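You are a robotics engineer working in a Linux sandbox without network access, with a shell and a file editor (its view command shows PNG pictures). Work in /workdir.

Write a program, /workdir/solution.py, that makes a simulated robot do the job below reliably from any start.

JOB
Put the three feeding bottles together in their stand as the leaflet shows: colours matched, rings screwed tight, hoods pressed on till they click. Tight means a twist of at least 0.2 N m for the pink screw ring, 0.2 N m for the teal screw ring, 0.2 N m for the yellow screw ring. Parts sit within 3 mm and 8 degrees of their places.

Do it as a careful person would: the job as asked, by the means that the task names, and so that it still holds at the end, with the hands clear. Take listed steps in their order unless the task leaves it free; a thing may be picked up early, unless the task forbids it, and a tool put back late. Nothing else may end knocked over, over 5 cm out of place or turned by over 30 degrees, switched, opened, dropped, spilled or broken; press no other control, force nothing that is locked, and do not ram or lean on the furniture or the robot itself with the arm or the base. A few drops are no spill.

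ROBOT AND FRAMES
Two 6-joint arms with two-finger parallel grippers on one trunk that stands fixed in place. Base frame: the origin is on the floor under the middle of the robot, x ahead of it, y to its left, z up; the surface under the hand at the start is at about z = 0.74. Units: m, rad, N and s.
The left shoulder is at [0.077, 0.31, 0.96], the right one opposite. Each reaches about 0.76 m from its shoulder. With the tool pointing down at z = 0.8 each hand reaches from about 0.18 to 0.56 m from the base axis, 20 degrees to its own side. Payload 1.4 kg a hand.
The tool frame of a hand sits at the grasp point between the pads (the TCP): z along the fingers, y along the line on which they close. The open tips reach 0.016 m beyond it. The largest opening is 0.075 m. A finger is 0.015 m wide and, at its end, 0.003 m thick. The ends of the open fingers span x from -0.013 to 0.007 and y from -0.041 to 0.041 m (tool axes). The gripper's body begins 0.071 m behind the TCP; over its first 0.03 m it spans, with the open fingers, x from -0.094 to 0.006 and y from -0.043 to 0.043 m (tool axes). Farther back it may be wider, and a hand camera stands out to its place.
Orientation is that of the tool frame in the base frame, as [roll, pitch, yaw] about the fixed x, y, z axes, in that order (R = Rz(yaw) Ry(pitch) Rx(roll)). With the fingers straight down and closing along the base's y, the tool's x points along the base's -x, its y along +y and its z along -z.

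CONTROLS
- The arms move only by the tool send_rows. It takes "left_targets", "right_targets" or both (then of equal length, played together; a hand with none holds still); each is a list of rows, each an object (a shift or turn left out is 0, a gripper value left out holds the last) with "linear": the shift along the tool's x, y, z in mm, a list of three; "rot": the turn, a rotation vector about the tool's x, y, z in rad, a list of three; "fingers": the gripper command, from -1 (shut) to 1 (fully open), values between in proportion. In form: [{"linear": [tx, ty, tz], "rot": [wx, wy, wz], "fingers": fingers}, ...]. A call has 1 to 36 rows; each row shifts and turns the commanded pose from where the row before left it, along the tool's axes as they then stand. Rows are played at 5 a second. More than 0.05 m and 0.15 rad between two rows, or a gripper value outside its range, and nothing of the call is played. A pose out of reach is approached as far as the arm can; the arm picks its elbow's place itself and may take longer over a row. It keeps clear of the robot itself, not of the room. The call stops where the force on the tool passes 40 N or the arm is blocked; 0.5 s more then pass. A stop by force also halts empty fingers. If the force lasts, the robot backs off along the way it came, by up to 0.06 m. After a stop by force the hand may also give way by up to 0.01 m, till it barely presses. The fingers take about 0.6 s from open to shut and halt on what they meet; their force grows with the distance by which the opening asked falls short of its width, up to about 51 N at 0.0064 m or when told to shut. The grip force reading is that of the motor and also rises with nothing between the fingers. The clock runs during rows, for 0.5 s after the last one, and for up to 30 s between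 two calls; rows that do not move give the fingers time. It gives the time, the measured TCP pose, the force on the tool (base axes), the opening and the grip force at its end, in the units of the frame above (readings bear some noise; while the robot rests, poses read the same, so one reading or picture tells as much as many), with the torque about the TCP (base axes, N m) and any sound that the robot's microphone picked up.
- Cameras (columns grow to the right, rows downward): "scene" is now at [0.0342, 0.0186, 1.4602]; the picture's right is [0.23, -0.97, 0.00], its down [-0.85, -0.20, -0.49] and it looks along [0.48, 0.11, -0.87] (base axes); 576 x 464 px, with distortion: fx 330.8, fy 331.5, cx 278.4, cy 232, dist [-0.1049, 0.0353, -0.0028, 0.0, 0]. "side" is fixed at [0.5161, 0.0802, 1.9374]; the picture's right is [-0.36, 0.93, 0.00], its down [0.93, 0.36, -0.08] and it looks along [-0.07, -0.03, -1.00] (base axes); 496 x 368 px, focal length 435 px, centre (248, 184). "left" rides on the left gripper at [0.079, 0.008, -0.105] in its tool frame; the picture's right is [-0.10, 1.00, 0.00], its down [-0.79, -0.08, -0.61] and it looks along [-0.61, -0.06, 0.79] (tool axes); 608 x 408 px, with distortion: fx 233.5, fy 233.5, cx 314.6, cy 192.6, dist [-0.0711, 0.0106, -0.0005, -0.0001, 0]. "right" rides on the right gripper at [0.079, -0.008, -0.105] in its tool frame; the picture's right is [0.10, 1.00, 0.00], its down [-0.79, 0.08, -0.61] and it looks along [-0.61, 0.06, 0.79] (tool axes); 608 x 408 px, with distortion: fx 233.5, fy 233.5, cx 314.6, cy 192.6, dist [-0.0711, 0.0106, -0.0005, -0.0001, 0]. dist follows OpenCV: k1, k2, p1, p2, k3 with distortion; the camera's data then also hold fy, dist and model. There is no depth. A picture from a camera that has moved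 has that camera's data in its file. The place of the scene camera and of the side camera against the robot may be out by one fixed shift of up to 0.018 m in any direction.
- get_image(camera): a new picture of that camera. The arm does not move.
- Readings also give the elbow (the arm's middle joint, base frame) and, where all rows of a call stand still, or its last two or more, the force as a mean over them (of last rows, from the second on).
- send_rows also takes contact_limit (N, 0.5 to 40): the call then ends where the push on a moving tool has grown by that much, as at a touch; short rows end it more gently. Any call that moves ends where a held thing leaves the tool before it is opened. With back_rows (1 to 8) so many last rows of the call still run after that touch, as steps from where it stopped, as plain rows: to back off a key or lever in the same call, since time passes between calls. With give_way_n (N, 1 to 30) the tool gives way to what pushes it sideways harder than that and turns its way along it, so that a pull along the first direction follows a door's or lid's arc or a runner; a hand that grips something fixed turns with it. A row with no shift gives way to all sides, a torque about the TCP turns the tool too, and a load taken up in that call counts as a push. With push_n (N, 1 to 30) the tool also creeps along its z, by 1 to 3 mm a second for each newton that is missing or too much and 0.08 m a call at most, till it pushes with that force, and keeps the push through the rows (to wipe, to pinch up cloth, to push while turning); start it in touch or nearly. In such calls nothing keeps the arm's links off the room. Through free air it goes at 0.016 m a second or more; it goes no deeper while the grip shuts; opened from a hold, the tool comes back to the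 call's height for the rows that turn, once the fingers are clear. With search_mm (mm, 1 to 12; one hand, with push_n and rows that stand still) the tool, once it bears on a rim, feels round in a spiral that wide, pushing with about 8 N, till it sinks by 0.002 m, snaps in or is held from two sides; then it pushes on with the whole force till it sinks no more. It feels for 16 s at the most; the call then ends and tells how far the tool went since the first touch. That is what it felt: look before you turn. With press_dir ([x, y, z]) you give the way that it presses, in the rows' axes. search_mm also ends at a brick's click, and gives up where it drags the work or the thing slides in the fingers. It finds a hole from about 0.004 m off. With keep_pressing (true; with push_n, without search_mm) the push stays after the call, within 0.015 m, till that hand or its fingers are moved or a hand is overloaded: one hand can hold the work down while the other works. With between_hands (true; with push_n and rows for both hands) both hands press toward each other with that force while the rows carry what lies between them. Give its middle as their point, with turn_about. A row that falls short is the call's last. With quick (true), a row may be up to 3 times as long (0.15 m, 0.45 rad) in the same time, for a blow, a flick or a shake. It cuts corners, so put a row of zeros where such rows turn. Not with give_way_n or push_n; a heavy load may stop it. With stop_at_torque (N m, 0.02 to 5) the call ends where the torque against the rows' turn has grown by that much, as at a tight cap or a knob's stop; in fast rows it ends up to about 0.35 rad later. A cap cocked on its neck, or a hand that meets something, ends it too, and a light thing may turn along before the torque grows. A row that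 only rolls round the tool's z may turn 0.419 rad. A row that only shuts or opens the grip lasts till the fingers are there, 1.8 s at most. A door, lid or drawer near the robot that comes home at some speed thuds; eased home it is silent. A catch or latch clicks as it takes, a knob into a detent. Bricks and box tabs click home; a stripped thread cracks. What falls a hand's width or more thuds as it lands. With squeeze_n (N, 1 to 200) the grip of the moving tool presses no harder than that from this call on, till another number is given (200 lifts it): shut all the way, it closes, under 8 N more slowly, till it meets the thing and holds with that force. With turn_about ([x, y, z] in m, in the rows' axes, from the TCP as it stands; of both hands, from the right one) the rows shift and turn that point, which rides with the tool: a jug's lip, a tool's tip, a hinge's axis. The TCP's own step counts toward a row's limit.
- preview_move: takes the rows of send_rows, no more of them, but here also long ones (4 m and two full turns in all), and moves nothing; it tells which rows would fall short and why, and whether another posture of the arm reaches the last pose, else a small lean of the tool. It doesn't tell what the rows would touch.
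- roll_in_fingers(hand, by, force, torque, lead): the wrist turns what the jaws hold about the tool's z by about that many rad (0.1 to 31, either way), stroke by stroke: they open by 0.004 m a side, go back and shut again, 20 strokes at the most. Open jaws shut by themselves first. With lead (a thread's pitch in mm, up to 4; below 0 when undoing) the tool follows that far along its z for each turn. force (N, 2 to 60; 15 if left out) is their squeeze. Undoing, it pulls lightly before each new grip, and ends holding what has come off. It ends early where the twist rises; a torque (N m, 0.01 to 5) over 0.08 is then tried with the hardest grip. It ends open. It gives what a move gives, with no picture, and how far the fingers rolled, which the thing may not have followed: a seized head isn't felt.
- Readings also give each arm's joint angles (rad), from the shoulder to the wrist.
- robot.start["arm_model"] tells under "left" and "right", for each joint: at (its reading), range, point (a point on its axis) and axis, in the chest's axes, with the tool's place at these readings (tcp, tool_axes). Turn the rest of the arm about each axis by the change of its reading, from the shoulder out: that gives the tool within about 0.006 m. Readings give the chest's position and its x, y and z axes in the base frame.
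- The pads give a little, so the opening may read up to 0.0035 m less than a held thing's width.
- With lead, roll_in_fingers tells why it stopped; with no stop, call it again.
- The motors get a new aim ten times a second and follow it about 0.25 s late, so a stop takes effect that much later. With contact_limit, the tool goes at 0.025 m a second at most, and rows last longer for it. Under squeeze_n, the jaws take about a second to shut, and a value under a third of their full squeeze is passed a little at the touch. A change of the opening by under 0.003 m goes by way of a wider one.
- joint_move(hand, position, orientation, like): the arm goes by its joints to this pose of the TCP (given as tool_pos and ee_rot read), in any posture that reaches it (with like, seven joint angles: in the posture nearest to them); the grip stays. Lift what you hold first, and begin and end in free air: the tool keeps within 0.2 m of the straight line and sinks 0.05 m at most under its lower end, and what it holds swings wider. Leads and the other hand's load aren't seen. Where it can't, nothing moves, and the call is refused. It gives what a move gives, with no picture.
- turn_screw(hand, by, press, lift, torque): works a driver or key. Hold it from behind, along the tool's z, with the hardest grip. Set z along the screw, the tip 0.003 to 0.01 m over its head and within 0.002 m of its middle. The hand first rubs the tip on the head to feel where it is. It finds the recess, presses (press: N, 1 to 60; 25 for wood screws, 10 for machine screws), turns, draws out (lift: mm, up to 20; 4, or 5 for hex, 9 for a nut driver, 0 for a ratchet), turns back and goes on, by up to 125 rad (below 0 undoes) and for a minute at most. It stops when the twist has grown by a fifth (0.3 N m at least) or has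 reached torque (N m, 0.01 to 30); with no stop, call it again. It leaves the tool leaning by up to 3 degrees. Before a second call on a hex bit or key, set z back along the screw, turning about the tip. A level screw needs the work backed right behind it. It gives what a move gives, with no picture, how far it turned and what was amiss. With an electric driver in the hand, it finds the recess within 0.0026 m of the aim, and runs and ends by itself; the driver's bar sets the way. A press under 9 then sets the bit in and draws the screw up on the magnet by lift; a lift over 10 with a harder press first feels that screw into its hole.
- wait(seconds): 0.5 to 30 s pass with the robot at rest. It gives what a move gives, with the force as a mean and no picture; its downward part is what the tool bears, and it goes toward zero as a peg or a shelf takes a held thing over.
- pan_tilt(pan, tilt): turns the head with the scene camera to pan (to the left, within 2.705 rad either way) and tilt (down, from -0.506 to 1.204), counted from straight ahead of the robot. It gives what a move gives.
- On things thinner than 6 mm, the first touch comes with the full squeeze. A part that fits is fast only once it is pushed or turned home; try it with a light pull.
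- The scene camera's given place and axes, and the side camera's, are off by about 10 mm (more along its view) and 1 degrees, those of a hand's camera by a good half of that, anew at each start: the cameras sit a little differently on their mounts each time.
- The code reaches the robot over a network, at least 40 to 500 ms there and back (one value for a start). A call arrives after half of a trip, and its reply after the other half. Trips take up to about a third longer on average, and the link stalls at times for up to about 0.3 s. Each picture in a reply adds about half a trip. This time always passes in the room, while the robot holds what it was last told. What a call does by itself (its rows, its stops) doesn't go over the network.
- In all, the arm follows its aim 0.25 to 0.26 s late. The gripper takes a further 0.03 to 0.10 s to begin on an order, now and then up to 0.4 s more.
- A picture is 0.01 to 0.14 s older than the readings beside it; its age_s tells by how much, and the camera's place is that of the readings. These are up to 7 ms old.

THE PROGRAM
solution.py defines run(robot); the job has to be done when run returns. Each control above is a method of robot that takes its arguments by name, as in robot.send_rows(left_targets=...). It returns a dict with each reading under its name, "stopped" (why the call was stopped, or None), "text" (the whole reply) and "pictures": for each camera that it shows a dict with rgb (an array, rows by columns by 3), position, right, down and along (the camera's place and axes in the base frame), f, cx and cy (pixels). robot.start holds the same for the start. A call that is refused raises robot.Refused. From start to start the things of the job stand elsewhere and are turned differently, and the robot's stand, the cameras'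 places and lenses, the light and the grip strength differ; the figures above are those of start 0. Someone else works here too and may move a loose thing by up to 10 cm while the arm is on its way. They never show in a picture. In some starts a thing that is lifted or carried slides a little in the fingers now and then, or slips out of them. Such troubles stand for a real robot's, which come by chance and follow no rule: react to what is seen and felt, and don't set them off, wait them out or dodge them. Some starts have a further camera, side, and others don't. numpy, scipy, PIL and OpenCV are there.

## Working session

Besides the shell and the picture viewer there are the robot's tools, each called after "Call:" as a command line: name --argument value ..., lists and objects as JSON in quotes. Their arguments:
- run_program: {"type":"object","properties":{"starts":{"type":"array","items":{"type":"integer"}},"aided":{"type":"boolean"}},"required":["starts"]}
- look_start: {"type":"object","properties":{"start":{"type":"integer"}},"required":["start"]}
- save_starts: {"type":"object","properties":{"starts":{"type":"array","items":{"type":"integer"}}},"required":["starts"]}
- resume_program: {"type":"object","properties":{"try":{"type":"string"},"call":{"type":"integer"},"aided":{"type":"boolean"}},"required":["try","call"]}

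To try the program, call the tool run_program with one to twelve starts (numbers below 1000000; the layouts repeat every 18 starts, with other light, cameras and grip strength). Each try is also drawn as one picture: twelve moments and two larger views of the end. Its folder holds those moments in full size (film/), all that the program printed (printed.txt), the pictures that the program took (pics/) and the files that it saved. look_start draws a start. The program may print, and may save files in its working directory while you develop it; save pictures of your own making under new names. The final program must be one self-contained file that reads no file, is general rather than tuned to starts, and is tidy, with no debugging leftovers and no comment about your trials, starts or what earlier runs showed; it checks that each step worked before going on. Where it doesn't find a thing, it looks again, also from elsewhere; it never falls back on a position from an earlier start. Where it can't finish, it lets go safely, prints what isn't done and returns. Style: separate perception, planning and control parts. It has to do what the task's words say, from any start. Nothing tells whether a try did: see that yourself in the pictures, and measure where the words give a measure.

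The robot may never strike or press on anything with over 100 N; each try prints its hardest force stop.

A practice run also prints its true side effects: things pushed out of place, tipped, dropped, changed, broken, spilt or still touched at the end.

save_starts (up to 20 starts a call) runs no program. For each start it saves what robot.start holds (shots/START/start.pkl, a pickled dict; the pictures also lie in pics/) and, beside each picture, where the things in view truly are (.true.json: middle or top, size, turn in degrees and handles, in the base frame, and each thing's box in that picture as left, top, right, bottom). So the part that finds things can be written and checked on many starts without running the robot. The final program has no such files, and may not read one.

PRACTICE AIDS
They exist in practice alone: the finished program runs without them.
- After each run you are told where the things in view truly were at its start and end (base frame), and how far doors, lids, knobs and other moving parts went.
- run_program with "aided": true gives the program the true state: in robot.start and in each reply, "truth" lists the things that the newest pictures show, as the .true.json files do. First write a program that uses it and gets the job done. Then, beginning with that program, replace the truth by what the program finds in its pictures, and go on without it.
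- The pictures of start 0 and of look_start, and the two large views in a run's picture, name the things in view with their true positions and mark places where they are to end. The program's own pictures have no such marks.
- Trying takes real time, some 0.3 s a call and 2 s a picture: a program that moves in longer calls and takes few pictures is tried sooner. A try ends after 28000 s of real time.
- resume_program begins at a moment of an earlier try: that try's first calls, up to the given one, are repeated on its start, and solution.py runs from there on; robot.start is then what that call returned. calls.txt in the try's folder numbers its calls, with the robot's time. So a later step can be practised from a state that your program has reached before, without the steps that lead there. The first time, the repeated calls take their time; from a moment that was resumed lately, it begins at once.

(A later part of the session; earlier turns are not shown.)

```bash
cd /workdir; echo '{"tries":8,"calls":1700}' > cfg.json; wc -l src/*.py; cat build.py; cat src/e_job.py | head -420
```

```text
   314 src/a_base.py
   901 src/b_see.py
   509 src/c_plan.py
   186 src/d_control.py
   546 src/e_job.py
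     4 src/z_debug.py
  2460 total
import glob,sys
src=''.join(open(f).read() for f in sorted(glob.glob('/workdir/src/[a-y]_*.py')))
open('/workdir/sol.py','w').write(src)
if __name__=="__main__" and len(sys.argv)>1:
    open('/workdir/solution.py','w').write(src+(open('/workdir/src/z_debug.py').read() if sys.argv[1]=='dev' else ''))
# ======================================================================================
# The job
# ======================================================================================

# how hard a bottle is pressed down, in N: while all of it is turned, along the free thread, and at the thread's end
LIGHT_PRESS, EASY_PRESS, FIRM_PRESS = 1, 16, 27
TASKS = STEPS + ("handles",)


class Job:
    TRIES = 8

    def __init__(self, robot):
        self.world = World()
        self.link = Link(robot, self.world)
        self.planner = Planner(self.world)
        self.arms = {hand: Arm(self.link, hand) for hand in HANDS}
        self.bottles = {part.colour: part for part in self.world.parts if part.kind == "bottle"}
        self.done = set()
        self.turned = dict.fromkeys(COLOURS, 0.0)
        self.hemmed_in = set()
        self.catches = Counter()

    # ---- moving

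    def go(self, arm, joints):
        other = self.arms[HANDS[arm.hand == "left"]]
        if joints is not PARKED[arm.hand]:
            self.park(other)
        if not np.isfinite(joints).all():
            raise Trouble(f"out of the {arm.hand} arm's reach")
        arm.travel(self.planner.path(arm.hand, joints, arm.gap, arm.load))

    def park(self, arm):
        if norm(arm.tool.joints - PARKED[arm.hand]) > 0.2:
            self.go(arm, PARKED[arm.hand])

    # ---- looking

    def look(self, camera, review=()):
        """Take a picture and bring the world up to date; gives the things seen."""
        picture = self.link.picture(camera)
        return self.world.track(picture) | self.world.discover(picture, review)

    def look_at(self, arm, thing, near=None, used=()):
        points = carry(thing.pose, thing.shape.points)
        points = points[points[:, 2] > points[:, 2].max() - 0.05]
        subject = [thing] + self.world.parts_at(thing.pose) * (thing.kind != "collar")
        self.go(arm, self.planner.view(arm.hand, points[:: len(points) // 15], arm.gap, arm.load, near, subject,
                                       0.17 + 0.03 * len(used), used))

    def inspect(self, arm, thing, near=None):
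        """Look at a thing from close by, and from elsewhere if it is not seen; tells whether it was."""
        used = []
        for _ in range(3):
            self.look_at(arm, thing, near, used)
            before = thing.pose
            if thing in self.look(arm.hand, [thing]):
                if norm(thing.position - before[:3, 3]) < 0.012:
                    return True
            used.append(self.world.cameras[arm.hand].position)
        return False

    def overview(self):
        """Look at the whole table with the head's camera."""
        for arm in self.arms.values():
            self.park(arm)
        return self.look("scene")

    def sweep(self, arm, spots, until=lambda: False):
        """Look down at spots of the table from high up."""
        for spot in spots:
            if until():
                break
            points = spot + revolve([(0.05, 0.03), (0.11, 0.03)], np.arange(8) * np.pi / 4)
            self.go(arm, self.planner.view(arm.hand, points, arm.gap, subject=self.world.things, distance=0.33))
            self.look(arm.hand, [part for part in self.world.parts if part.kind in ("straw", "collar")])

    def tour(self, until=lambda: False):
        """Look at every region of the table with the hands' cameras."""
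        table, half = self.world.table
        for hand, side in (("right", -1), ("left", 1)):
            spots = np.array([(-0.7, 0.05), (-0.2, 0.05), (-0.1, 0.4), (-0.1, 0.7), (-0.65, 0.75), (-0.65, 0.45)])
            self.sweep(self.arms[hand], carry(table, np.c_[spots * half * (1, side), np.zeros(len(spots))]), until)

    def survey(self):
        """Raise the arms out of the way, learn how the cameras sit, and find everything."""
        world = self.world
        for arm in self.arms.values():
            arm.synchronise()
            arm.travel(densify(np.array([arm.tool.joints, PARKED[arm.hand]]), 0.025))
        self.link.call("pan_tilt", pan=0.2, tilt=1.0)
        scene = self.link.picture("scene")
        world.find_table(scene)
        world.find_leaflet(scene)
        world.discover(scene)
        for arm, opening in product(self.arms.values(), (0.038, 0.056, 0.075)):
            arm.open(opening)
            world.measure(self.link.picture(arm.hand), world.grippers[arm.hand])
        self.tour()
        world.find_table(scene)
        world.find_leaflet(scene)
        self.tour(lambda: all(thing.times_seen > 1 for thing in world.things if thing is not world.leaflet))

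    def find(self, things):
        """Look everywhere for things that are lost."""
        def all_found():
            return not any(thing.lost for thing in things)

        for thing in things:
            thing.may_have_fallen |= thing.lost
        self.overview()
        self.tour(all_found)

    # ---- taking and setting down

    def nearer_arm(self, thing):
        return self.arms[min(HANDS, key=lambda hand: norm(thing.position - ARM_BASE[hand]))]

    def holder(self, part):
        return next((arm for arm in self.arms.values() if arm.load is part), None)

    def route(self, part, colour):
        return Route(self.planner, part, self.world.seat(part.kind, colour), "early" if part in self.hemmed_in else "now")

    def pick(self, part, colour):
        """Take a part with whichever hand serves best; gives that arm."""
        pick = self.route(part, colour).best_pick()
        for _ in range(3):
            arm = self.arms.get(pick.hand) or self.nearer_arm(part)
            part.loosen(part.spread((2, 2, 0), (0, 0, 2)))
            if not self.inspect(arm, part, None if pick.hand is None else part.pose @ pick.grasp):
                part.misses += 2
                raise Trouble(f"the {part} is not where it was")
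            pick = self.route(part, colour).best_pick(arm.hand)
            if pick.hand == arm.hand:
                break
        else:
            raise Trouble(f"no way to take the {part}")
        arm.open(pick.site.opening * MM)
        before, target = part.pose, part.pose @ pick.grasp
        part.tried_grasps.append(target)
        over_top = np.clip(carry(before, part.shape.points)[:, 2].max() - target[2, 3] + 0.022, 0.025, 0.055)
        hovers = arm.tool.solve(backed_off(target, np.linspace(over_top, 0.025, 5)[:, None]))
        self.go(arm, hovers[np.argmax(np.isfinite(posture_cost(hovers - arm.tool.offset)))])
        self.look(arm.hand)
        if norm(part.position - before[:3, 3]) > 5 * MM or part.refuted and len(part.tried_grasps) < 4:
            raise Trouble(f"the {part} has moved")
        self.close_on(arm, part, pick)
        arm.back_off(ENTRIES[part.kind].clear if self.world.parts_at(before) else 0.03)
        self.look(arm.hand)
        return arm

    def close_on(self, arm, part, pick):
        target, site = part.pose @ pick.grasp, pick.site
        arm.settle(backed_off(target, 0.016), site.contact, tries=2)
        arm.settle(target, site.contact, tries=3)
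        arm.grip(SQUEEZE[part.kind] * site.firmness)
        spread = (0.7, 0.4, 0.7), 3 if part.kind in ("collar", "straw") else 0.7
        if abs(arm.gap / MM + 1 - site.width) > max(5, 0.2 * site.width):
            hard_to_get = part.kind == "straw" and (arm.stretched or site.cost > 2)
            if not (hard_to_get and 3 * MM < arm.gap < 44 * MM):
                arm.open(site.opening * MM)
                arm.back_off(0.04)
                part.loosen(part.spread((6, 6, 1), (1, 1, 12)))
                part.may_have_fallen, part.sightings = True, []
                raise Trouble(f"the fingers did not close well on the {part}")
            site, spread = site.makeshift(arm.gap), (3, 12)
        part.place(arm.tool, site.squared(part.kind, inv(arm.tool.pose) @ part.pose), *spread, site.contact)
        arm.load, arm.site = part, site

    def hover(self, arm, goal, height):
        """Carry the load to a height over its goal, and look at how it lies in the fingers."""
        self.go(arm, arm.tool.solve(shift(height * Z) @ goal @ inv(arm.load.local)))
        self.look(arm.hand)

    @staticmethod
    def carrying(arm, goal, height=0.0):
        """The tool pose that holds the load at a height over a goal."""
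        return shift(height * Z) @ goal @ inv(arm.load.local)

    def let_go(self, arm):
        arm.load.tried_grasps = []
        arm.open(arm.site.opening * MM)
        arm.back_off(0.03, speed=6 * MM)

    def set_down(self, arm, goal):
        """Put the load on the table."""
        part = arm.load
        self.hover(arm, goal, 0.03)
        arm.settle(self.carrying(arm, goal, 6 * MM), tries=2)
        arm.glide(self.carrying(arm, goal, -1 * MM), speed=2 * MM, learn=False)
        part.place(None, shift((part.position - goal[:3, 3]) * (1, 1, 0)) @ goal, (4, 4, 1), 4)
        self.let_go(arm)

    # ---- putting parts on

    def is_down(self, arm, goal):
        part = arm.load
        return part.position[2] - goal[2, 3] < ENTRIES[part.kind].good or part.kind == "hood" and self.link.heard_click

    def lower(self, arm, goal):
        """Lower the load straight into its seat; where it catches on a rim, lift it and try a little to each side."""
        part, entry = arm.load, ENTRIES[arm.load.kind]
        foot = carry(part.local, part.shape.points[:, 2].min() * Z)[0]
        inward = np.arctan2(*(ARM_BASE[arm.hand] - goal[:3, 3])[1::-1])
        for aside in np.r_[[0 * Z], revolve([(entry.aside, 0)], inward + np.array([0, 90, 270, 180]) * DEG)]:
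            if aside.any():
                arm.glide(shift(8 * MM * Z) @ arm.tool.pose, self.carrying(arm, shift(aside) @ goal, entry.touch + 6 * MM), learn=False)
            arm.settle(self.carrying(arm, shift(aside) @ goal, entry.touch), foot)
            arm.glide(self.carrying(arm, shift(aside) @ goal, entry.aim), speed=2.5 * MM, learn=False)
            if self.is_down(arm, goal):
                return

    def slip_over(self, arm, goal):
        """Hook one side of a collar over the neck, draw it in against the neck, then level and lower it."""
        entry, underside = ENTRIES["collar"], 20 * MM * Z

        def hooked(side, degrees, aside, height):
            tipped = about(underside, spin(X, -side * degrees * DEG))
            return self.carrying(arm, goal @ shift(side * aside * MM * Y) @ tipped, entry.touch + height * MM)

        ways = np.array([[hooked(side, tip, 4, 9), hooked(side, tip, 4, 0), hooked(side, tip, -2, 0), hooked(side, 0, -1, -5)]
                         for tip in (14, 8) for side in (-1, 1)])
        terrain = Terrain(self.world, self.world.parts_at(goal))
        costs = self.planner.costs(terrain, arm.hand, ways[:, 1], arm.gap, lift=0.017) + (0, 0, 8, 8)
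        first, *rest = ways[np.argmin(costs)]
        arm.settle(first, arm.site.contact)
        arm.glide(*rest, self.carrying(arm, goal, entry.aim), speed=2.5 * MM, learn=False)

    def put_on(self, arm, colour, goal):
        """Take the load into its seat, and feel by its height whether it got there."""
        part, entry = arm.load, ENTRIES[arm.load.kind]
        turn = inv(self.world.seat(part.kind, colour)) @ goal
        self.hover(arm, goal, entry.clear)
        moved, goal = goal[:3, 3], self.world.seat(part.kind, colour) @ turn
        if norm(goal[:3, 3] - moved) > 8 * MM:
            raise Trouble("the stand has moved")
        self.link.heard_click = False
        (self.slip_over if part.kind == "collar" else self.lower)(arm, goal)
        if not self.is_down(arm, goal):
            arm.glide(self.carrying(arm, goal, entry.clear), learn=False)
            self.doubt_stand(colour)
            self.catches[part] += 1
            if self.catches[part] % 2 == 0:
                arm.site = arm.site.makeshift(arm.gap)
            raise Trouble(f"the {part} did not go down into its seat")
        if part.kind == "hood":
            self.press_home(arm, goal)
            goal = shift((SEATS["hood"] - HOOD_ON_RING) * Z) @ goal
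        self.attach(part, colour, goal)
        self.let_go(arm)

    def attach(self, part, colour, pose):
        """Take it that a part sits in its place, and moves with its bottle from now on."""
        parent = self.world.stand if part.kind == "bottle" else self.bottles[colour]
        part.place(parent, inv(parent.pose) @ pose, 0.6, (0.3, 0.3, 6))
        part.may_have_fallen = False
        self.doubt_stand(colour)

    def doubt_stand(self, colour):
        """Work on a bottle may shift it in its well, and the stand on the table."""
        stand, bottle = self.world.stand, self.bottles[colour]
        stand.loosen(stand.spread((0.7, 0.7, 0), (0, 0, 0.3)))
        if bottle.parent is stand:
            bottle.loosen(bottle.spread((0.6, 0.6, 0), 0))

    def press_home(self, arm, goal):
        """Press a hood down, harder and harder, till it clicks or the push is far more than a click takes."""
        pose, force = self.carrying(arm, goal, -3 * MM), 0
        for wanted in np.minimum((7, 10, 14, 19), press_limit(arm.tool.joints[None])[0]):
            arm.push([pose] * 4, np.linspace(force, wanted, 4)[:, None] * PRESS, goal[:3, 3])
            force = wanted
            if self.link.heard_click:
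                break
        arm.push([pose] * 4, np.linspace(force, 1, 4)[:, None] * PRESS, goal[:3, 3])

    def check_seated(self, arm, part, colour):
        """Look whether a part sits straight and fully down; if it does not, its step is to be done again."""
        used, askew = [], []
        while len(used) < 3 and len(askew) < 2:
            self.look_at(arm, part, arm.tool.pose, used)
            picture = self.link.picture(arm.hand)
            self.world.track(picture, leave_out=[part])
            seen, pose = self.world.seen_askew(picture, part)
            if seen and pose is None:
                return
            askew += [pose] if seen else []
            used.append(picture.camera.position)
        if askew:
            part.place(None, askew[-1], 2.5, 5)
            part.may_have_fallen = part.kind == "straw"
        else:
            seat = part.parent, part.local
            part.lose()
            self.find([part])
            if not part.known:
                part.place(*seat, 0.6, (0.3, 0.3, 6))
                return
        raise Trouble(f"the {part} is not in its seat")

    # ---- screwing

    def grip_to_turn(self, part, angle, press):
        """Grip a ring or hood where it can best be turned; gives the arm, its pose and the stroke."""
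        stand = self.world.stand.pose
        sides = (stand @ spin(Z, np.array([-30, 0, 30, 150, 180, 210]) * DEG))[:, :3, 0] if press == FIRM_PRESS else [np.zeros(3)]

        def worth(stroke):
            return stroke.merit - 0.3 * (norm(self.arms[stroke.hand].tool.position - part.position) + stroke.side @ stand[:3, 1])

        stroke = max((self.planner.stroke(hand, part, abs(angle), press, side) for hand in HANDS for side in sides), key=worth)
        if stroke.start is None:
            raise Trouble(f"no way to turn the {part}")
        arm, site = self.arms[stroke.hand], SITES[part.kind][0]
        start = spin(Z, -stroke.angle * (angle < 0)) @ stroke.start
        arm.open(STROKE_OPENING)
        self.go(arm, arm.tool.solve(shift(part.position + 0.03 * Z) @ start))
        self.look(arm.hand)
        pose = shift(part.position) @ start
        arm.settle(pose, site.contact)
        arm.grip(200)
        if abs(arm.gap / MM + 1 - site.width) > 3:
            arm.open(STROKE_OPENING)
            raise Trouble(f"the fingers did not close well on the {part}")
        return arm, pose, stroke

    def twist(self, part, angle, press, wedge=0.0):
        """One stroke of up to an angle, clockwise if positive; gives the angle turned and whether the twist grew tight.

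        The bottle is loose in its well. It is pressed down to keep it from turning along; for
        the hard end of the thread it is also leant, so that it wedges against the wall of the well.
        """
        arm, pose, stroke = self.grip_to_turn(part, angle, press)
        centre, leaning, wrench = part.position, stroke.side.any(), holding(stroke.side, stroke.press, wedge)

        def held(turn, lean):
            sunk = THREAD_PITCH * turn / (2 * np.pi) * (press != LIGHT_PRESS)
            return wedging(centre, stroke.side, lean) @ shift(-sunk * Z) @ about(centre, spin(Z, -turn)) @ pose

        shares = np.linspace(0, 1, 6)
        phases = [(lean, 3 * lean * PRESS) for lean in shares if leaning] + [(1, wrench * share) for share in shares[1:]]
        stopped = arm.push([held(0, lean) for lean, _ in phases], [push for _, push in phases], centre)
        if not stopped:
            turns = np.linspace(0, np.sign(angle) * stroke.angle, 2 + int(stroke.angle / (3 if leaning else 7) / DEG))
            stopped = arm.push([held(turn, 1) for turn in turns], [wrench] * len(turns), centre, stop_at_torque=TIGHT)
        turned = np.sign(angle) * (wrap(-np.sign(angle) * yaw_of(arm.tool.pose @ inv(held(0, 1))) - 2.5) + 2.5)
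        arm.push([held(turned, lean) for lean, _ in phases[::-1]] + [held(turned, 0)],
                 [push * (not stopped) for _, push in phases[::-1]] + [0 * PRESS], centre)
        arm.open(STROKE_OPENING)
        arm.back_off(0.022, speed=6 * MM)
        self.doubt_stand(part.colour)
        return turned, "torque" in (stopped or "")

    def handle_turn(self, colour, doubt):
        """Look how far a bottle's handles stand turned, anticlockwise, from the line of the stand."""
        collar = self.world.part("collar", colour)
        arm = min(self.arms.values(), key=lambda arm: norm(arm.tool.position - collar.position))
        collar.loosen(collar.spread(0, (0, 0, doubt)))
        used = []
        for _ in range(4):
            if used:
                self.look_at(arm, collar, arm.tool.pose, used[1:])
            picture = self.link.picture(arm.hand)
            self.world.track(picture, leave_out=[collar])
            if self.world.find_turn(picture, collar):
                break
            used.append(picture.camera.position)
        return wrap(yaw_of(collar.pose) - yaw_of(self.world.stand.pose), np.pi)

    def screw(self, ring):
        """Turn a ring down its thread until the twist is high, or until it takes the held-down bottle along."""
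        colour, handles, hard_strokes = ring.colour, self.handle_turn(ring.colour, 2), 0
        for _ in range(30):
            left = THREAD_TURN - self.turned[colour]
            firm = left < 50 * DEG or hard_strokes > 0
            angle = np.clip(left + 8 * DEG, 18 * DEG, 60 * DEG) if firm else left - 35 * DEG
            turned, tight = self.twist(ring, angle, FIRM_PRESS if firm else EASY_PRESS, 0.38 + 0.1 * hard_strokes)
            before, handles = handles, self.handle_turn(colour, 10)
            along = wrap(before - handles - 45 * DEG, np.pi) + 45 * DEG
            self.turned[colour] += turned - along
            sunk = THREAD_PITCH * min(self.turned[colour], THREAD_TURN) / (2 * np.pi)
            ring.place(ring.parent, shift((RING_ON_THREAD - sunk) * Z), 0.3, 0)
            hard_strokes = (hard_strokes + 1) * (tight or along > 4 * DEG + 0.05 * turned)
            if hard_strokes and self.turned[colour] > THREAD_TURN - (0, 2, 5, 60, 200)[hard_strokes - 1] * DEG:
                return
            if hard_strokes > 4:
                break
        raise Trouble(f"the {ring} does not get tight")

    def make_click(self, hood):
        """Press a hood that has not clicked yet with the stronger arm, and ease it on with a slight turn."""
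        for press in (14, 19, 24):
            if not self.link.heard_click:
                self.twist(hood, 4 * DEG, press)
        if not self.link.heard_click:
            raise Trouble(f"the {hood} does not click")

    def align_handles(self, grip, tolerance):
        """Turn a whole bottle, by its tight ring or its hood, until the handles are in line."""
        for _ in range(5):
            off = self.handle_turn(grip.colour, 5)
            if abs(off) < tolerance:
                return
            self.twist(grip, off, LIGHT_PRESS)
        raise Trouble(f"the {grip.colour} handles are not in line")

    # ---- the steps

    def assemble(self, part, colour):
        """Do one step on one bottle, from whatever state it is in."""
        seat = self.world.seat(part.kind, colour)
        fell_in = part.may_have_fallen and norm(part.position - seat[:3, 3]) < 5 * MM and tilt_of(part.pose) < 8 * DEG
        if fell_in and part.kind != "hood" and not self.holder(part):
            self.attach(part, colour, shift(seat[:3, 3]) @ spin(Z, yaw_of(part.pose)))
            self.check_seated(self.nearer_arm(part), part, colour)
        for _ in range(4):
            if part.rides_on(self.world.stand):
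                break
            arm = self.holder(part) or self.pick(part, colour)
```

```bash
cd /workdir; sed -n 420,560p src/e_job.py; cat src/d_control.py; cat par.sh
```

```text
            arm = self.holder(part) or self.pick(part, colour)
            goal, final = self.route(part, colour).best_goal(arm.hand, arm.site)
            if final:
                self.aim(arm, colour, goal)
                goal, final = self.route(part, colour).best_goal(arm.hand, arm.site)
            if final:
                self.put_on(arm, colour, goal)
                if not (part.kind == "hood" and self.link.heard_click):
                    self.check_seated(arm, part, colour)
            else:
                self.set_down(arm, goal)
        if not part.rides_on(self.world.stand):
            raise Trouble(f"the {part} is still on the table")
        if part.kind == "ring":
            self.screw(part)
            self.align_handles(part, 3.5 * DEG)
        if part.kind == "hood":
            self.make_click(part)

    def aim(self, arm, colour, goal):
        """Look at the seat past the load, from close to where the arm will work."""
        bottle, stand, used = self.bottles[colour], self.world.stand, []
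        near = self.carrying(arm, goal, ENTRIES[arm.load.kind].clear)
        for _ in range(3):
            before = self.world.well(colour)[:3, 3]
            heights = [-0.039] if arm.load is bottle else [0.065, 0.045, 0]
            points = before + revolve([(0.03, height) for height in heights], np.arange(10) * np.pi / 5)
            self.go(arm, self.planner.view(arm.hand, points, arm.gap, arm.load, near, self.world.parts_at(shift(before)),
                                           0.17 + 0.03 * len(used), used))
            seen = self.look(arm.hand) & {stand, *self.world.parts_at(self.world.well(colour))}
            if seen and norm(self.world.well(colour)[:3, 3] - before) < 0.012:
                return
            used.append(self.world.cameras[arm.hand].position)
        stand.misses += 2
        raise Trouble("the stand is not where it was")

    def next_task(self, kind, colours, tries):
        """The part and the bottle to go on with; like parts are shared out so that they travel least."""
        for colour in colours:
            for part in self.world.parts_at(self.world.well(colour)):
                if part.kind == kind:
                    return part, colour
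        parts = [part for part in self.world.parts if part.kind == kind and part.known and not part.rides_on(self.world.stand)]
        held = [part for part in parts if part.parent is not None]
        pairs = [(part, colour) for part in held or parts for colour in colours if part.colour == colour or part.colour not in COLOURS]
        if not pairs:
            raise Trouble(f"no {kind} is to be seen")
        if held or len(pairs) == 1:
            return min(pairs, key=lambda pair: norm(pair[0].position - self.world.well(pair[1])[:3, 3]))
        costs = {pair: min(self.route(*pair).best_pick().cost, 99) for pair in pairs}
        count = min(len(parts), len(colours))
        plans = [list(zip(some, order)) for some in permutations(parts, count) for order in permutations(colours, count)]
        plan = min(plans, key=lambda plan: sum(costs.get(pair, 999) for pair in plan))
        return min(plan, key=lambda pair: costs.get(pair, 999) + 10 * tries[kind, pair[1]])

    def put_aside(self, arm):
        """Set the load down wherever that is easiest."""
        self.set_down(arm, self.planner.nearest_rest(arm.hand, arm.load, arm.site.opening * MM))

    def bring_forward(self, part):
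        """Move a part to a handier place if the standing bottles would later bar the way to it."""
        colour = part.colour if part.colour in COLOURS else "teal"
        later = Route(self.planner, part, self.world.seat(part.kind, colour), "later").best_pick().cost
        self.hemmed_in = {part}
        for _ in range(4 * (later > 25 and self.route(part, colour).best_pick().cost < later - 12)):
            try:
                arm = self.holder(part) or self.pick(part, colour)
                self.set_down(arm, self.route(part, colour).best_goal(arm.hand, arm.site)[0])
                break
            except Trouble as trouble:
                print(f"Bringing the {part} forward: {trouble}")
        self.hemmed_in = set()

    def prepare(self, kind, colours):
        """Free the hands of other parts, and find what a step needs."""
        for arm in self.arms.values():
            if arm.load and (arm.load.kind != kind or arm.load.colour in set(COLOURS) - set(colours)):
                self.put_aside(arm)
        kinds = ["stand"] if any(arm.load for arm in self.arms.values()) else ["stand", kind]
        needed = [thing for thing in self.world.things if thing.kind in kinds and thing.parent is None]
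        if any(thing.misses > 1 or not thing.known for thing in needed):
            self.find(needed)

    def work(self):
        """Go on with the earliest step that is not done, until none is left or its bottle is given up."""
        self.survey()
        for part in self.world.parts:
            if part.known and part.kind != "bottle":
                self.bring_forward(part)
        tries = Counter()
        while todo := [(kind, colour) for kind in TASKS for colour in COLOURS
                       if (kind, colour) not in self.done and max(tries[task, colour] for task in TASKS) < self.TRIES]:
            kind, colour = todo[0]
            colours = [other for step, other in todo if step == kind]
            try:
                self.prepare(kind, colours)
                if kind == "handles":
                    self.align_handles(self.world.part("hood", colour), 5 * DEG)
                else:
                    part, colour = self.next_task(kind, colours, tries)
                    self.assemble(part, colour)
                self.done.add((kind, colour))
            except Trouble as trouble:
                print(f"The {kind} of the {colour} bottle: {trouble}")
                tries[kind, colour] += 1

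    def finish(self):
        """Put down whatever is still held, take the hands away, and say what is left undone."""
        for arm in self.arms.values():
            try:
                if arm.load:
                    self.put_aside(arm)
                arm.open(WIDEST)
                self.park(arm)
            except Trouble as trouble:
                print(f"The {arm.hand} arm stays where it is: {trouble}")
        left = [f"{kind} of the {colour} bottle" for kind in TASKS for colour in COLOURS if (kind, colour) not in self.done]
        print("Not done: " + ", ".join(left) if left else "All three bottles are put together.")


def run(robot):
    job = Job(robot)
    try:
        job.work()
    except Trouble as trouble:
        print(trouble)
    job.finish()
# ======================================================================================
# Control
# ======================================================================================

class Link:
    """The robot's controls; every reading is passed on to the world."""

    def __init__(self, robot, world):
        self.robot, self.world, self.readings = robot, world, robot.start
        self.heard_click = False
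        world.follow(robot.start)

    def call(self, control, **arguments):
        try:
            reply = getattr(self.robot, control)(**arguments)
        except self.robot.Refused as refusal:
            raise Trouble(f"{control} was refused: {refusal}") from None
        self.heard_click |= any(sound in str(reply.get("heard")) for sound in ("snap", "click"))
        if "left_tool_pos" in reply:
            self.readings = reply
            self.world.follow(reply)
        return reply

    def picture(self, camera):
        return self.world.develop(camera, self.call("get_image", camera=camera)["pictures"][camera])


class Arm:
    """One arm. Poses and joints are the true ones; the command leads them by what friction holds back."""

    ROWS_PER_CALL = 36
    # how far the commands usually lead the joints as they go backward and forward
    LEADS = np.array([[-4, -9, -15, -5, -8, -12], [4, 14, 2, 9, 8, 3]]) * 1e-3

    def __init__(self, link, hand):
        self.link, self.hand, self.tool = link, hand, link.world.tools[hand]
        self.command, self.command_known = self.tool.reading, False
        self.leads = self.LEADS
        self.load = self.site = None

    @property
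    def gap(self):
        return self.link.readings[self.hand + "_finger_gap"]

    @property
    def stretched(self):
        """With its elbow nearly straight, the arm comes to rest a little elsewhere after every row that moves."""
        return bool(self.tool.reading[2] - STRAIGHT_ELBOW < 0.72)

    @property
    def borne(self):
        """Whether the hand rests on something: the shoulder lags by more than friction explains."""
        return self.command[1] - self.tool.reading[1] > (0.036 if self.stretched else 0.028)

    def synchronise(self):
        """Set the robot's commanded pose to the measured one, so that it is known."""
        reading, readings = self.tool.reading, self.link.readings
        self.link.call("joint_move", hand=self.hand, position=readings[self.hand + "_tool_pos"],
                       orientation=readings[self.hand + "_ee_rot"], like=readings[self.hand + "_joint angles"])
        self.command, self.command_known = reading, True

    def send(self, commands, fingers=None, **options):
        """Play joint commands as rows; gives why the robot stopped, or None."""
        steps = [self.command]
        for command in np.clip(commands, JOINT_LOW, JOINT_HIGH):
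            move = delta_of(inv(link_frames(steps[-1])[-1]) @ link_frames(command)[-1])
            steps += list(np.linspace(steps[-1], command, 2 + int(max(norm(move[:3]) / 0.044, norm(move[3:]) / 0.138)))[1:])
        poses = link_frames(np.array(steps))[:, -1]
        moves = [delta_of(move) for move in inv(poses[:-1]) @ poses[1:]]
        rows = [{"linear": (move[:3] / MM).round(4).tolist(), "rot": move[3:].round(7).tolist()} for move in moves]
        if fingers is not None:
            rows[-2]["fingers"] = fingers
        for first in range(0, len(rows), self.ROWS_PER_CALL):
            batch = rows[first:first + self.ROWS_PER_CALL]
            reply = self.link.call("send_rows", **{self.hand + "_targets": batch}, **options)
            self.command = self.tool.reading if reply["stopped"] else steps[first + len(batch)]
            self.command_known &= not reply["stopped"]
            self._check_load(reply["stopped"] or "")
            if reply["stopped"]:
                return reply["stopped"]
            if any("out of reach" in key for key in reply):
                self.synchronise()
                raise Trouble(f"the {self.hand} arm fell short")
        return None

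    def _check_load(self, stopped):
        """If the grip gave way, shut it anew: the load is either gone, or held too badly to be put on."""
        if self.load is None or self.gap > 0.3 * self.site.width * MM and "left the tool" not in stopped:
            return
        part, self.load = self.load, None
        self.grip(SQUEEZE[part.kind] * self.site.firmness)
        if self.gap < 2.5 * MM:
            part.lose()
            raise Trouble(f"the {part} slipped out of the fingers")
        self.load, self.site = part, self.site.makeshift(self.gap)
        part.loosen(part.spread(4, 12, np.zeros(3)))
        raise Trouble(f"the {part} slid in the fingers")

    def _commands(self, path):
        """Commands for a path of true joints, the readings that it should give, and each joint's last direction."""
        side, last, commands = np.zeros(6), self.tool.joints, []
        for joints in path:
            side, last = np.clip(side + (joints - last) / 0.0015, -1, 1), joints
            reading = self.tool.reading_for(joints, np.where(abs(joints - self.tool.joints) > 0.004, side, self.tool.side))
            commands.append(reading + self.leads.mean(0) + side * np.ptp(self.leads, axis=0) / 2)
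        return np.array(commands), reading, side

    def follow(self, path, learn=True):
        """Go along true joints; in free air, learn from the miss how far each joint has to be led."""
        if not np.isfinite(path).all():
            raise Trouble(f"out of the {self.hand} arm's reach")
        commands, reading, side = self._commands(path)
        stopped = self.send(commands)
        if stopped:
            raise Trouble(stopped)
        if learn and not self.stretched and not self.borne:
            leads = self.leads + 0.6 * np.clip(reading - self.tool.reading, -0.008, 0.008) * (side == [[-1], [1]])
            self.leads = np.clip(leads, self.LEADS - 0.016, self.LEADS + 0.016)

    def travel(self, path):
        """Follow a long path at full speed, easing in and out."""
        poses = link_frames(path)[:, -1]
        moves = np.array([delta_of(move) for move in inv(poses[:-1]) @ poses[1:]])
        effort = np.max([norm(moves[:, :3]) / 0.035, norm(moves[:, 3:]) / 0.125, abs(np.diff(path, axis=0)).max(1) / 0.125], 0)
        way = np.r_[0, np.cumsum(effort)]
        rows = np.arange(int(way[-1]) + 4)
        speeds = np.minimum(1, np.minimum((rows + 1) / 2.5, (rows[::-1] + 0.5) / 4))
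        self.follow(resample(path, way, way[-1] * np.cumsum(speeds) / speeds.sum()), learn=False)
        if not self.command_known or abs(self.command - self.tool.reading).max() > 0.028:
            self.synchronise()

    def glide(self, *poses, speed=4 * MM, learn=True):
        """Go slowly in straight lines through poses."""
        line, last = [], self.tool.pose
        for pose in poses:
            move = delta_of(inv(last) @ pose)
            count = 1 + int(max(norm(move[:3]), 0.1 * norm(move[3:])) / speed)
            line += [last @ small_move(move * (i + 1) / count) for i in range(count)]
            last = pose
        self.follow(self.tool.solve(np.array(line)), learn)

    def back_off(self, distance, speed=4 * MM):
        """Rise in the plane of the pads, as far as the arm reaches."""
        poses = backed_off(self.tool.pose, np.linspace(distance, 0, 12)[:, None])
        within_reach = self.tool.solve(poses)[:, 2] - self.tool.offset[2] > STRAIGHT_ELBOW + 0.2
        self.glide(poses[np.argmax(within_reach) if within_reach.any() else -1], speed=speed, learn=False)

    def settle(self, pose, point=np.zeros(3), tries=4):
        """Come down to a pose in free air, again and again until a point of the tool is closely there."""
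        allowance = np.zeros(3)
        for attempt, tolerance in enumerate([0.9] * (tries - 1) + [1.5, 2, 2, 2.5, 2.5, 3, 3, 3, 3]):
            aim = shift(allowance) @ pose
            self.glide(*[backed_off(aim, 8 * MM)] * (attempt > 0), aim)
            miss = (carry(self.tool.pose, point) - carry(pose, point))[0]
            if max(norm(miss[:2]), 0.6 * abs(miss[2])) < tolerance * MM:
                return
            if self.borne and attempt > 1:
                break
            if not self.borne and (attempt > 0 or self.stretched):
                allowance = np.clip(allowance - (0.5 if attempt < 3 else 0.3) * miss, -7 * MM, 7 * MM)
        raise Trouble(f"the {self.hand} hand is held off its aim")

    def push(self, poses, wrenches, point, **options):
        """Go through poses while exerting forces and moments at a point; gives why the robot stopped, or None."""
        path = self.tool.solve(np.array(poses))
        if not np.isfinite(path).all():
            raise Trouble(f"out of the {self.hand} arm's reach")
        sides = np.clip(np.diff(path, axis=0, prepend=path[:1]) / 0.002, -1, 1)
        readings = np.array([self.tool.reading_for(joints) for joints in path])
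        lead = yielding(path, carry(inv(self.tool.parent.pose), point), np.array(wrenches))
        return self.send(readings + lead + self.leads.mean(0) + sides * np.ptp(self.leads, axis=0) / 2, **options)

    def set_fingers(self, opening, **options):
        """Move the fingers, with the command in the middle of the friction so that the arm stays put."""
        command = self.command if self.stretched else self.tool.reading + self.leads.mean(0)
        self.send([command] * 3, fingers=2 * min(opening / WIDEST, 1) - 1, **options)

    def grip(self, squeeze):
        self.set_fingers(0, squeeze_n=squeeze)

    def open(self, opening):
        self.load = None
        if abs(self.gap - opening) > MM:
            self.set_fingers(opening)


export OPENBLAS_NUM_THREADS=1; python3 build.py; (python3 $1 0 1 2 3 4 5 6 7 8 > v/1.txt 2>&1 & sleep 1; python3 $1 9 10 11 12 13 14 15 16 17 >v/2.txt 2>&1; wait); cat v/1.txt v/2.txt | cut -c1-400
```

```bash
cd /workdir; python3 build.py; cat mock.py | head -120; (time python3 mock.py 9 > /tmp/m9.txt 2>&1 &) ; time python3 mock.py 13 > /tmp/m13.txt 2>&1; sleep 20; tail -5 /tmp/m9.txt /tmp/m13.txt
```

```text
# runs the job on an ideal kinematic robot without pictures: catches crashes and planning dead ends
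import os,build,sol as S,time,sys,pickle
from dv import *
from sol import *
import tk
C0=tk.job('035_14',tk.calls('035_14','st')[0]).world.cameras
class Fake:
    class Refused(Exception): pass
    def __init__(s):
        s.T={h:link_frames(PARKED[h])[-1] for h in HANDS};s.gap={h:.075 for h in HANDS};s.start=s.read();s.n=0
    def read(s,**k):
        r=dict(stopped=None,heard='snap',clock=0)
        for h in HANDS: r.update({h+'_tool_pos':s.T[h][:3,3]+ARM_BASE[h],h+'_ee_rot':Rotation.from_matrix(s.T[h][:3,:3]).as_euler('xyz'),h+'_finger_gap':s.gap[h],h+'_force':[0,0,0],h+'_joint angles':[0]*7})
        return r
    def joint_move(s,**k): return s.read()
def send(a,C,fingers=None,**k):
    R=a.link.robot;C=np.array(C);assert np.isfinite(C).all();R.n+=1
    over=np.maximum(C-JOINT_HIGH,JOINT_LOW-C).max()
    if over>0.004: out.append('clip%d'%(over*1000))
    a.command=np.clip(C[-1],JOINT_LOW,JOINT_HIGH);q=a.tool.reading
    for c in np.clip(C,JOINT_LOW,JOINT_HIGH): q=np.clip(q,c-Arm.LEADS[1],c-Arm.LEADS[0])
    R.T[a.hand]=link_frames(q)[-1]
    if fingers is not None: R.gap[a.hand]=(fingers+1)/2*.075 if fingers>-1 else R.w
    a.heard_click=True;a.link.call('joint_move')
    return 'torque' if 'stop_at_torque' in k and J.turned[R.c]>490*DEG else None
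Arm.send=send;S.yielding0=yielding
o_push=Arm.push
Arm.push=lambda a,P,F,x,**k:o_push(a,P,0*np.array(F),x,**k)
def w(name,f):
    o=getattr(Job,name);setattr(Job,name,lambda s,*a,**k:(f(s,*a),o(s,*a,**k))[1])
w('close_on',lambda s,arm,p,k:(setattr(s.link.robot,'w',k.site.width*MM),out.append(arm.hand[0].upper()+('(%d)'%SITES[p.kind].index(k.site) if k.site.cost>=2 else ''))))
w('grip_to_turn',lambda s,p,*a:(setattr(s.link.robot,'w',.056),setattr(s.link.robot,'c',p.colour)))
o_g=Job.grip_to_turn
def g(s,p,a,pr):
    r=o_g(s,p,a,pr);out.append('.' if pr!=FIRM_PRESS else 'N%d%s%d'%(r[2].press,'-+'[int(r[2].side@s.world.stand.pose[:3,1]>0)],r[2].angle/DEG));return r
Job.grip_to_turn=g
w('prepare',lambda s,k,c:out.append('|'+k[:2]+' ' if len(c)==3 else ' '))
Job.survey=lambda s:None;Job.look=lambda s,*a:set(s.world.things);Link.picture=lambda s,c:s.world.cameras[c].picture
World.track=lambda s,*a,**k:set(s.things);World.seen_askew=lambda *a:(True,None);World.find_turn=lambda *a:True
S.print=lambda *a:out.append(' <%s> '%a[0])
o_p=Planner.path
def path(s,*a):
    try:
        q=o_p(s,*a);room=s.clearance(Terrain(s.world),a[0],q,a[2],load=a[3])
        if room.min()<min(room[0],room[-1],.012)-.002: out.append('[room %d %d %d]'%(room[0]*1000,room.min()*1000,room[-1]*1000))
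        return q
    except Trouble: pickle.dump((s.world.tools[a[0]].joints,a[:3]),open('v/path.pkl','wb'));print('path',(s.world.tools[a[0]].joints/DEG).round(),(a[1]/DEG).round(),s.world.tools[a[0]].position,s.world.tools[a[0]].frames(a[1])[-1,:3,3],s.clearance(Terrain(s.world),a[0],np.array([s.world.tools[a[0]].joints,a[1]]),a[2],load=a[3]));raise
Planner.path=path
for s in map(int,sys.argv[1:]):
    W=pickle.load(open(f'v/W{s}.pkl','rb'));out=[];t0=time.time()
    for t in W.things: t.refuted=False;t.tried_grasps=[];t.may_have_fallen=False;t.misses=0;t.times_seen=3
    W.facings=dict.fromkeys(W.trays,np.zeros(3))
    for h in C0: W.cameras[h].picture=C0[h].picture
    S.World=lambda:W;J=Job(Fake());S.World=World;J.planner.random=np.random.default_rng();J.TRIES=3
    for i,p in enumerate(W.parts[:3*STEPS.index(os.environ.get('FROM','bottle'))]):
        c=COLOURS[i%3];J.done.add((p.kind,c));p.place(*((W.stand,inv(W.stand.pose)@W.well(c)) if i<3 else (J.bottles[c],shift(SEATS[p.kind]*Z))),1,1);J.bring_forward=lambda p:0
    J.work();J.finish();print(s,'%.0fs'%(time.time()-t0),J.link.robot.n,''.join(out).replace('All three bottles are put together.','ok'))
real	2m12.122s
user	2m6.959s
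sys	0m1.874s

real	2m43.031s
user	2m37.128s
sys	0m2.872s
tail: option used in invalid context -- 5
```

```bash
cd /workdir; cat /tmp/m9.txt /tmp/m13.txt | cut -c1-700; ls runs | tail -15; ls runs/047_107 | head -20; cat runs/047_107/printed.txt | tail -30 | cut -c1-250
```

```text
9 131s 467 |bo L L L|co L L L(7)|st R R(8)L R(6)R|te L R R|ri L...[room 6 3 13].N18-42 R......N10-42 L(1).[room 6 3 13]....N16-42|ho RL RL R(1)R|ha    <ok> 
13 162s 462 L(8)|bo L L L|co L L L|st L R(8)L R(3)R|te R L R|ri L...[room 6 3 13]N20-54N20-18 R.....N14-52N14-18 RL...N23-43|ho R RL R(1)R|ha    <ok> 
046_start88
046_start89
047_start103
047_start104
047_start105
047_start106
047_start107
047_start90
047_start91
047_start92
047_start94
047_start97
047_start98
047_start99
048_start107ls: cannot access 'runs/047_107': No such file or directory
cat: runs/047_107/printed.txt: No such file or directory
```

```bash
cd /workdir; ls runs/047_start107; sed -n 100,106p runs/047_start107/calls.txt | cut -c1-400; ls runs/047_start107/pics | head -5; cat runs/047_start107/printed.txt | tail -12 | cut -c1-250; cat dbg.py | head -90; df -h . | tail -1
```

```text
calls.txt
film
film.png
log.txt
moves.pkl
ov
pics
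printed.txt
solution.py
st
tk
100 210.2 s get_image
101 212.7 s send_rows
102 212.8 s get_image
103 214.8 s send_rows
104 216.2 s send_rows
105 217.7 s send_rows
106 219.3 s send_rows
000_left.json
000_left.png
000_right.json
000_right.png
000_scene.json
import sys,resource,time,pickle,os,glob,traceback,json,types
np.set_printoptions(suppress=True,linewidth=220,precision=1)
CFG=json.load(open('/workdir/cfg.json'))
_L=open('log.txt','w');_S=dict(n=0,truth={},job=None,pic=0);os.makedirs('ov',exist_ok=True);os.makedirs('st',exist_ok=True);os.makedirs('tk',exist_ok=True)
def log(*a):
    j=_S['job'];_L.write('%d t%.0f c%.0f '%(_S['n'],j.link.readings['clock'] if j else 0,time.process_time())+' '.join(str(x) for x in a)+'\n');_L.flush()
def print(*a): log('PRINT',*a,*[f.name for f in traceback.extract_tb(sys.exc_info()[2]) if f.name not in('_','<lambda>','work','assemble')])
def tname(t):
    k=t['name'].split()[-1];c=t['name'].split()[0];return k,(c if c in COLOURS else None)
def tru(p):
    T=[t for t in _S['truth'] if tname(t)[0]==p.kind and tname(t)[1] in(None,p.colour)]
    if not T: return '-'
    t=min(T,key=lambda t:norm(p.position-t['centre']));return 'true %s y%d t%d'%((np.array(t['centre'])*1000).round().astype(int),t['yaw'],t['tilt'])
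def desc(p): return '%s %s y%d t%d %s'%(p,p.position*1000,yaw_of(p.pose)/DEG,round(tilt_of(p.pose)/DEG),tru(p))
Arm.force=property(lambda s:np.array(s.link.readings[s.hand+'_force']))
def hook(cls,name):
    def deco(f):
        o=getattr(cls,name);setattr(cls,name,lambda self,*a,**k:f(o,self,*a,**k))
    return deco
@hook(Link,'call')
def _(o,s,c,**k):
    _S['n']+=1;r=o(s,c,**k)
    if r.get('truth'):
        _S['truth']=r['truth'];_moved(r['truth'])
    for d in r['pictures'].values(): _S['data']=dict(d,rgb=cv2.imencode('.png',np.asarray(d['rgb'],np.uint8))[1])
    ex={a:b for a,b in r.items() if a not in s.robot.start and 'allow' not in a and 'mean' not in a and 'so far' not in a and a!='taken' or a=='heard'}
    if ex: log('   !',ex)
    return r
_K={}
def _moved(T):
    j=_S['job'];held=[a.load for a in j.arms.values() if a.load] if j else []
    for t in T:
        L=_K.setdefault(t['name'],[]);c=np.array(t['centre']);v=lambda t:np.r_[t['centre'],t['tilt']*.0006];many=tname(t)[0] in('straw','teat')
        i=min(range(len(L)),key=lambda i:norm(v(L[i])-v(t))+9*any(u is not t and u['name']==t['name'] and norm(v(u)-v(L[i]))<.003 for u in T),default=None)
        h=any(p.kind==tname(t)[0] and norm(p.position-c)<.02 for p in held)
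        if i is None or (many and len(L)<3 and norm(c-L[i]['centre'])>.04 and not h): L.append(t);continue
        if norm(v(L[i])-v(t))>.0035:
            if not h: log('  MOVED',t['name'],*['%s t%d'%((np.array(u['centre'])*1000).round().astype(int),u['tilt']) for u in(L[i],t)],*[f.name for f in traceback.extract_stack() if f.name not in('_','<lambda>','send','follow','_moved')][-3:])
            L[i]=t
def _ov(W,pic,seen):
    im=pic.rgb.copy();tc=inv(pic.camera.pose)
    for t in W.things:
        if not t.known: continue
        P=[p for p in sketch(pic,t.shape,t.colour,tc@t.pose) if p.colour==t.colour];m=np.zeros(im.shape[:2],np.uint8)
        for p in P: cv2.fillConvexPoly(m,(p.pixels*16).astype(np.int32),1,shift=4)
        e=(m-cv2.erode(m,cv2.getStructuringElement(cv2.MORPH_CROSS,(3,3))))>0;e[::2,::2]=0;e[1::2,1::2]=0;im[e]=(0,0,255) if t in seen else (255,0,0)
    cv2.putText(im,str(_S['n']),(5,20),0,.6,(255,255,255),2);cv2.imwrite('ov/%d.jpg'%_S['n'],im[...,::-1],[1,92])
_F={}
@hook(World,'measure')
def _(o,s,pic,t,*a):
    f=o(s,pic,t,*a);_F[t]=f;return f
@hook(World,'track')
def _(o,s,pic,*a,**k):
    h=[n for n,c in s.cameras.items() if c is pic.camera][0]
    with open('tk/%d.pkl'%_S['n'],'wb') as f: _P(f).dump((s,h,_S['data'],_S['truth']))
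    B={h:s.tools[h].position-s.stand.position for h in HANDS};_F.clear();seen=o(s,pic,*a,**k);_ov(s,pic,seen);h=[n for n,c in s.cameras.items() if c is pic.camera][0]
    log('  look',h,len(seen),'d',(s.tools[h].position-s.stand.position-B[h])*1000 if h in HANDS else '','bad',*['%s(%.1f %.2f %.1f %.0f)'%(str(t).replace(' ','_'),f.in_view,f.support,f.fill,f.surprise) for t,f in _F.items() if not f.good and (f.in_view>.6 or isinstance(t.parent,Tool))],*['HELD %s %s'%(t.local[:3,3]*1000,t.local[:3,2]*57.3) for t in s.parts if isinstance(t.parent,Tool)])
    return seen
@hook(World,'discover')
def _(o,s,*a):
    f=o(s,*a)
    if f: log('  found',*([desc(t) for t in f] if len(f)<6 else [len(f)]))
    return f
@hook(Arm,'settle')
def _(o,s,pose,point=np.zeros(3),**k):
    n=_S['n']
    try: o(s,pose,point,**k)
    finally: log('  settle',_S['n']-n,(carry(s.tool.pose,point)-carry(pose,point))[0]*1000,'F',s.force,desc(s.load) if s.load else '')
@hook(Arm,'glide')
def _(o,s,*P,**k):
    o(s,*P,**k)
    if not k.get('learn',True) and s.load: log('  glide',(s.tool.position-P[-1][:3,3])*1000,'F',s.force,desc(s.load),'gap',s.gap)
@hook(Arm,'grip')
def _(o,s,q):
    p=s.tool.position;o(s,q);log('  grip',s.gap,(s.tool.position-p)*1000)
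@hook(Arm,'push')
def _(o,s,P,F,x,**k):
    r=o(s,P,F,x,**k);log('  push',np.array(F[-1]),(s.tool.position-P[-1][:3,3])*1000,'F',s.force,'T',s.link.readings[s.hand+'_wrist_torque'],s.gap);return r
@hook(Job,'close_on')
def _(o,s,arm,p,k):
    T=p.pose@k.grasp;log(' pick',arm.hand,desc(p),'site',SITES[p.kind].index(k.site),'cost %.1f tilt %d incl %d'%(k.cost,180-tilt_of(T)/DEG,np.arcsin(T[2,1])/DEG),(arm.tool.solve(T)/DEG).round());o(s,arm,p,k)
@hook(Job,'put_on')
def _(o,s,arm,c,g):
    p=arm.load;log(' put',g[:3,3]*1000,'tilt %d'%(180-tilt_of(g@inv(p.local))/DEG),desc(s.bottles[c]) if p.kind!='bottle' else desc(s.world.stand));o(s,arm,c,g);log(' put done',desc(p))
@hook(Job,'set_down')
def _(o,s,arm,g):
    p=arm.load;log(' relay',g[:3,3]*1000);o(s,arm,g);log(' relay done',desc(p))
@hook(Job,'grip_to_turn')
def _(o,s,*a):
    r=o(s,*a);log(' stroke',r[0].hand,'%d deg N %.0f tilt %d'%(r[2].angle/DEG,r[2].press,180-tilt_of(r[1])/DEG),r[2].side[:2] if r[2].side.any() else '',tru(a[0]),tru(s.bottles[a[0].colour]));return r
/dev/vda        252G   13G   69G  16% /
```

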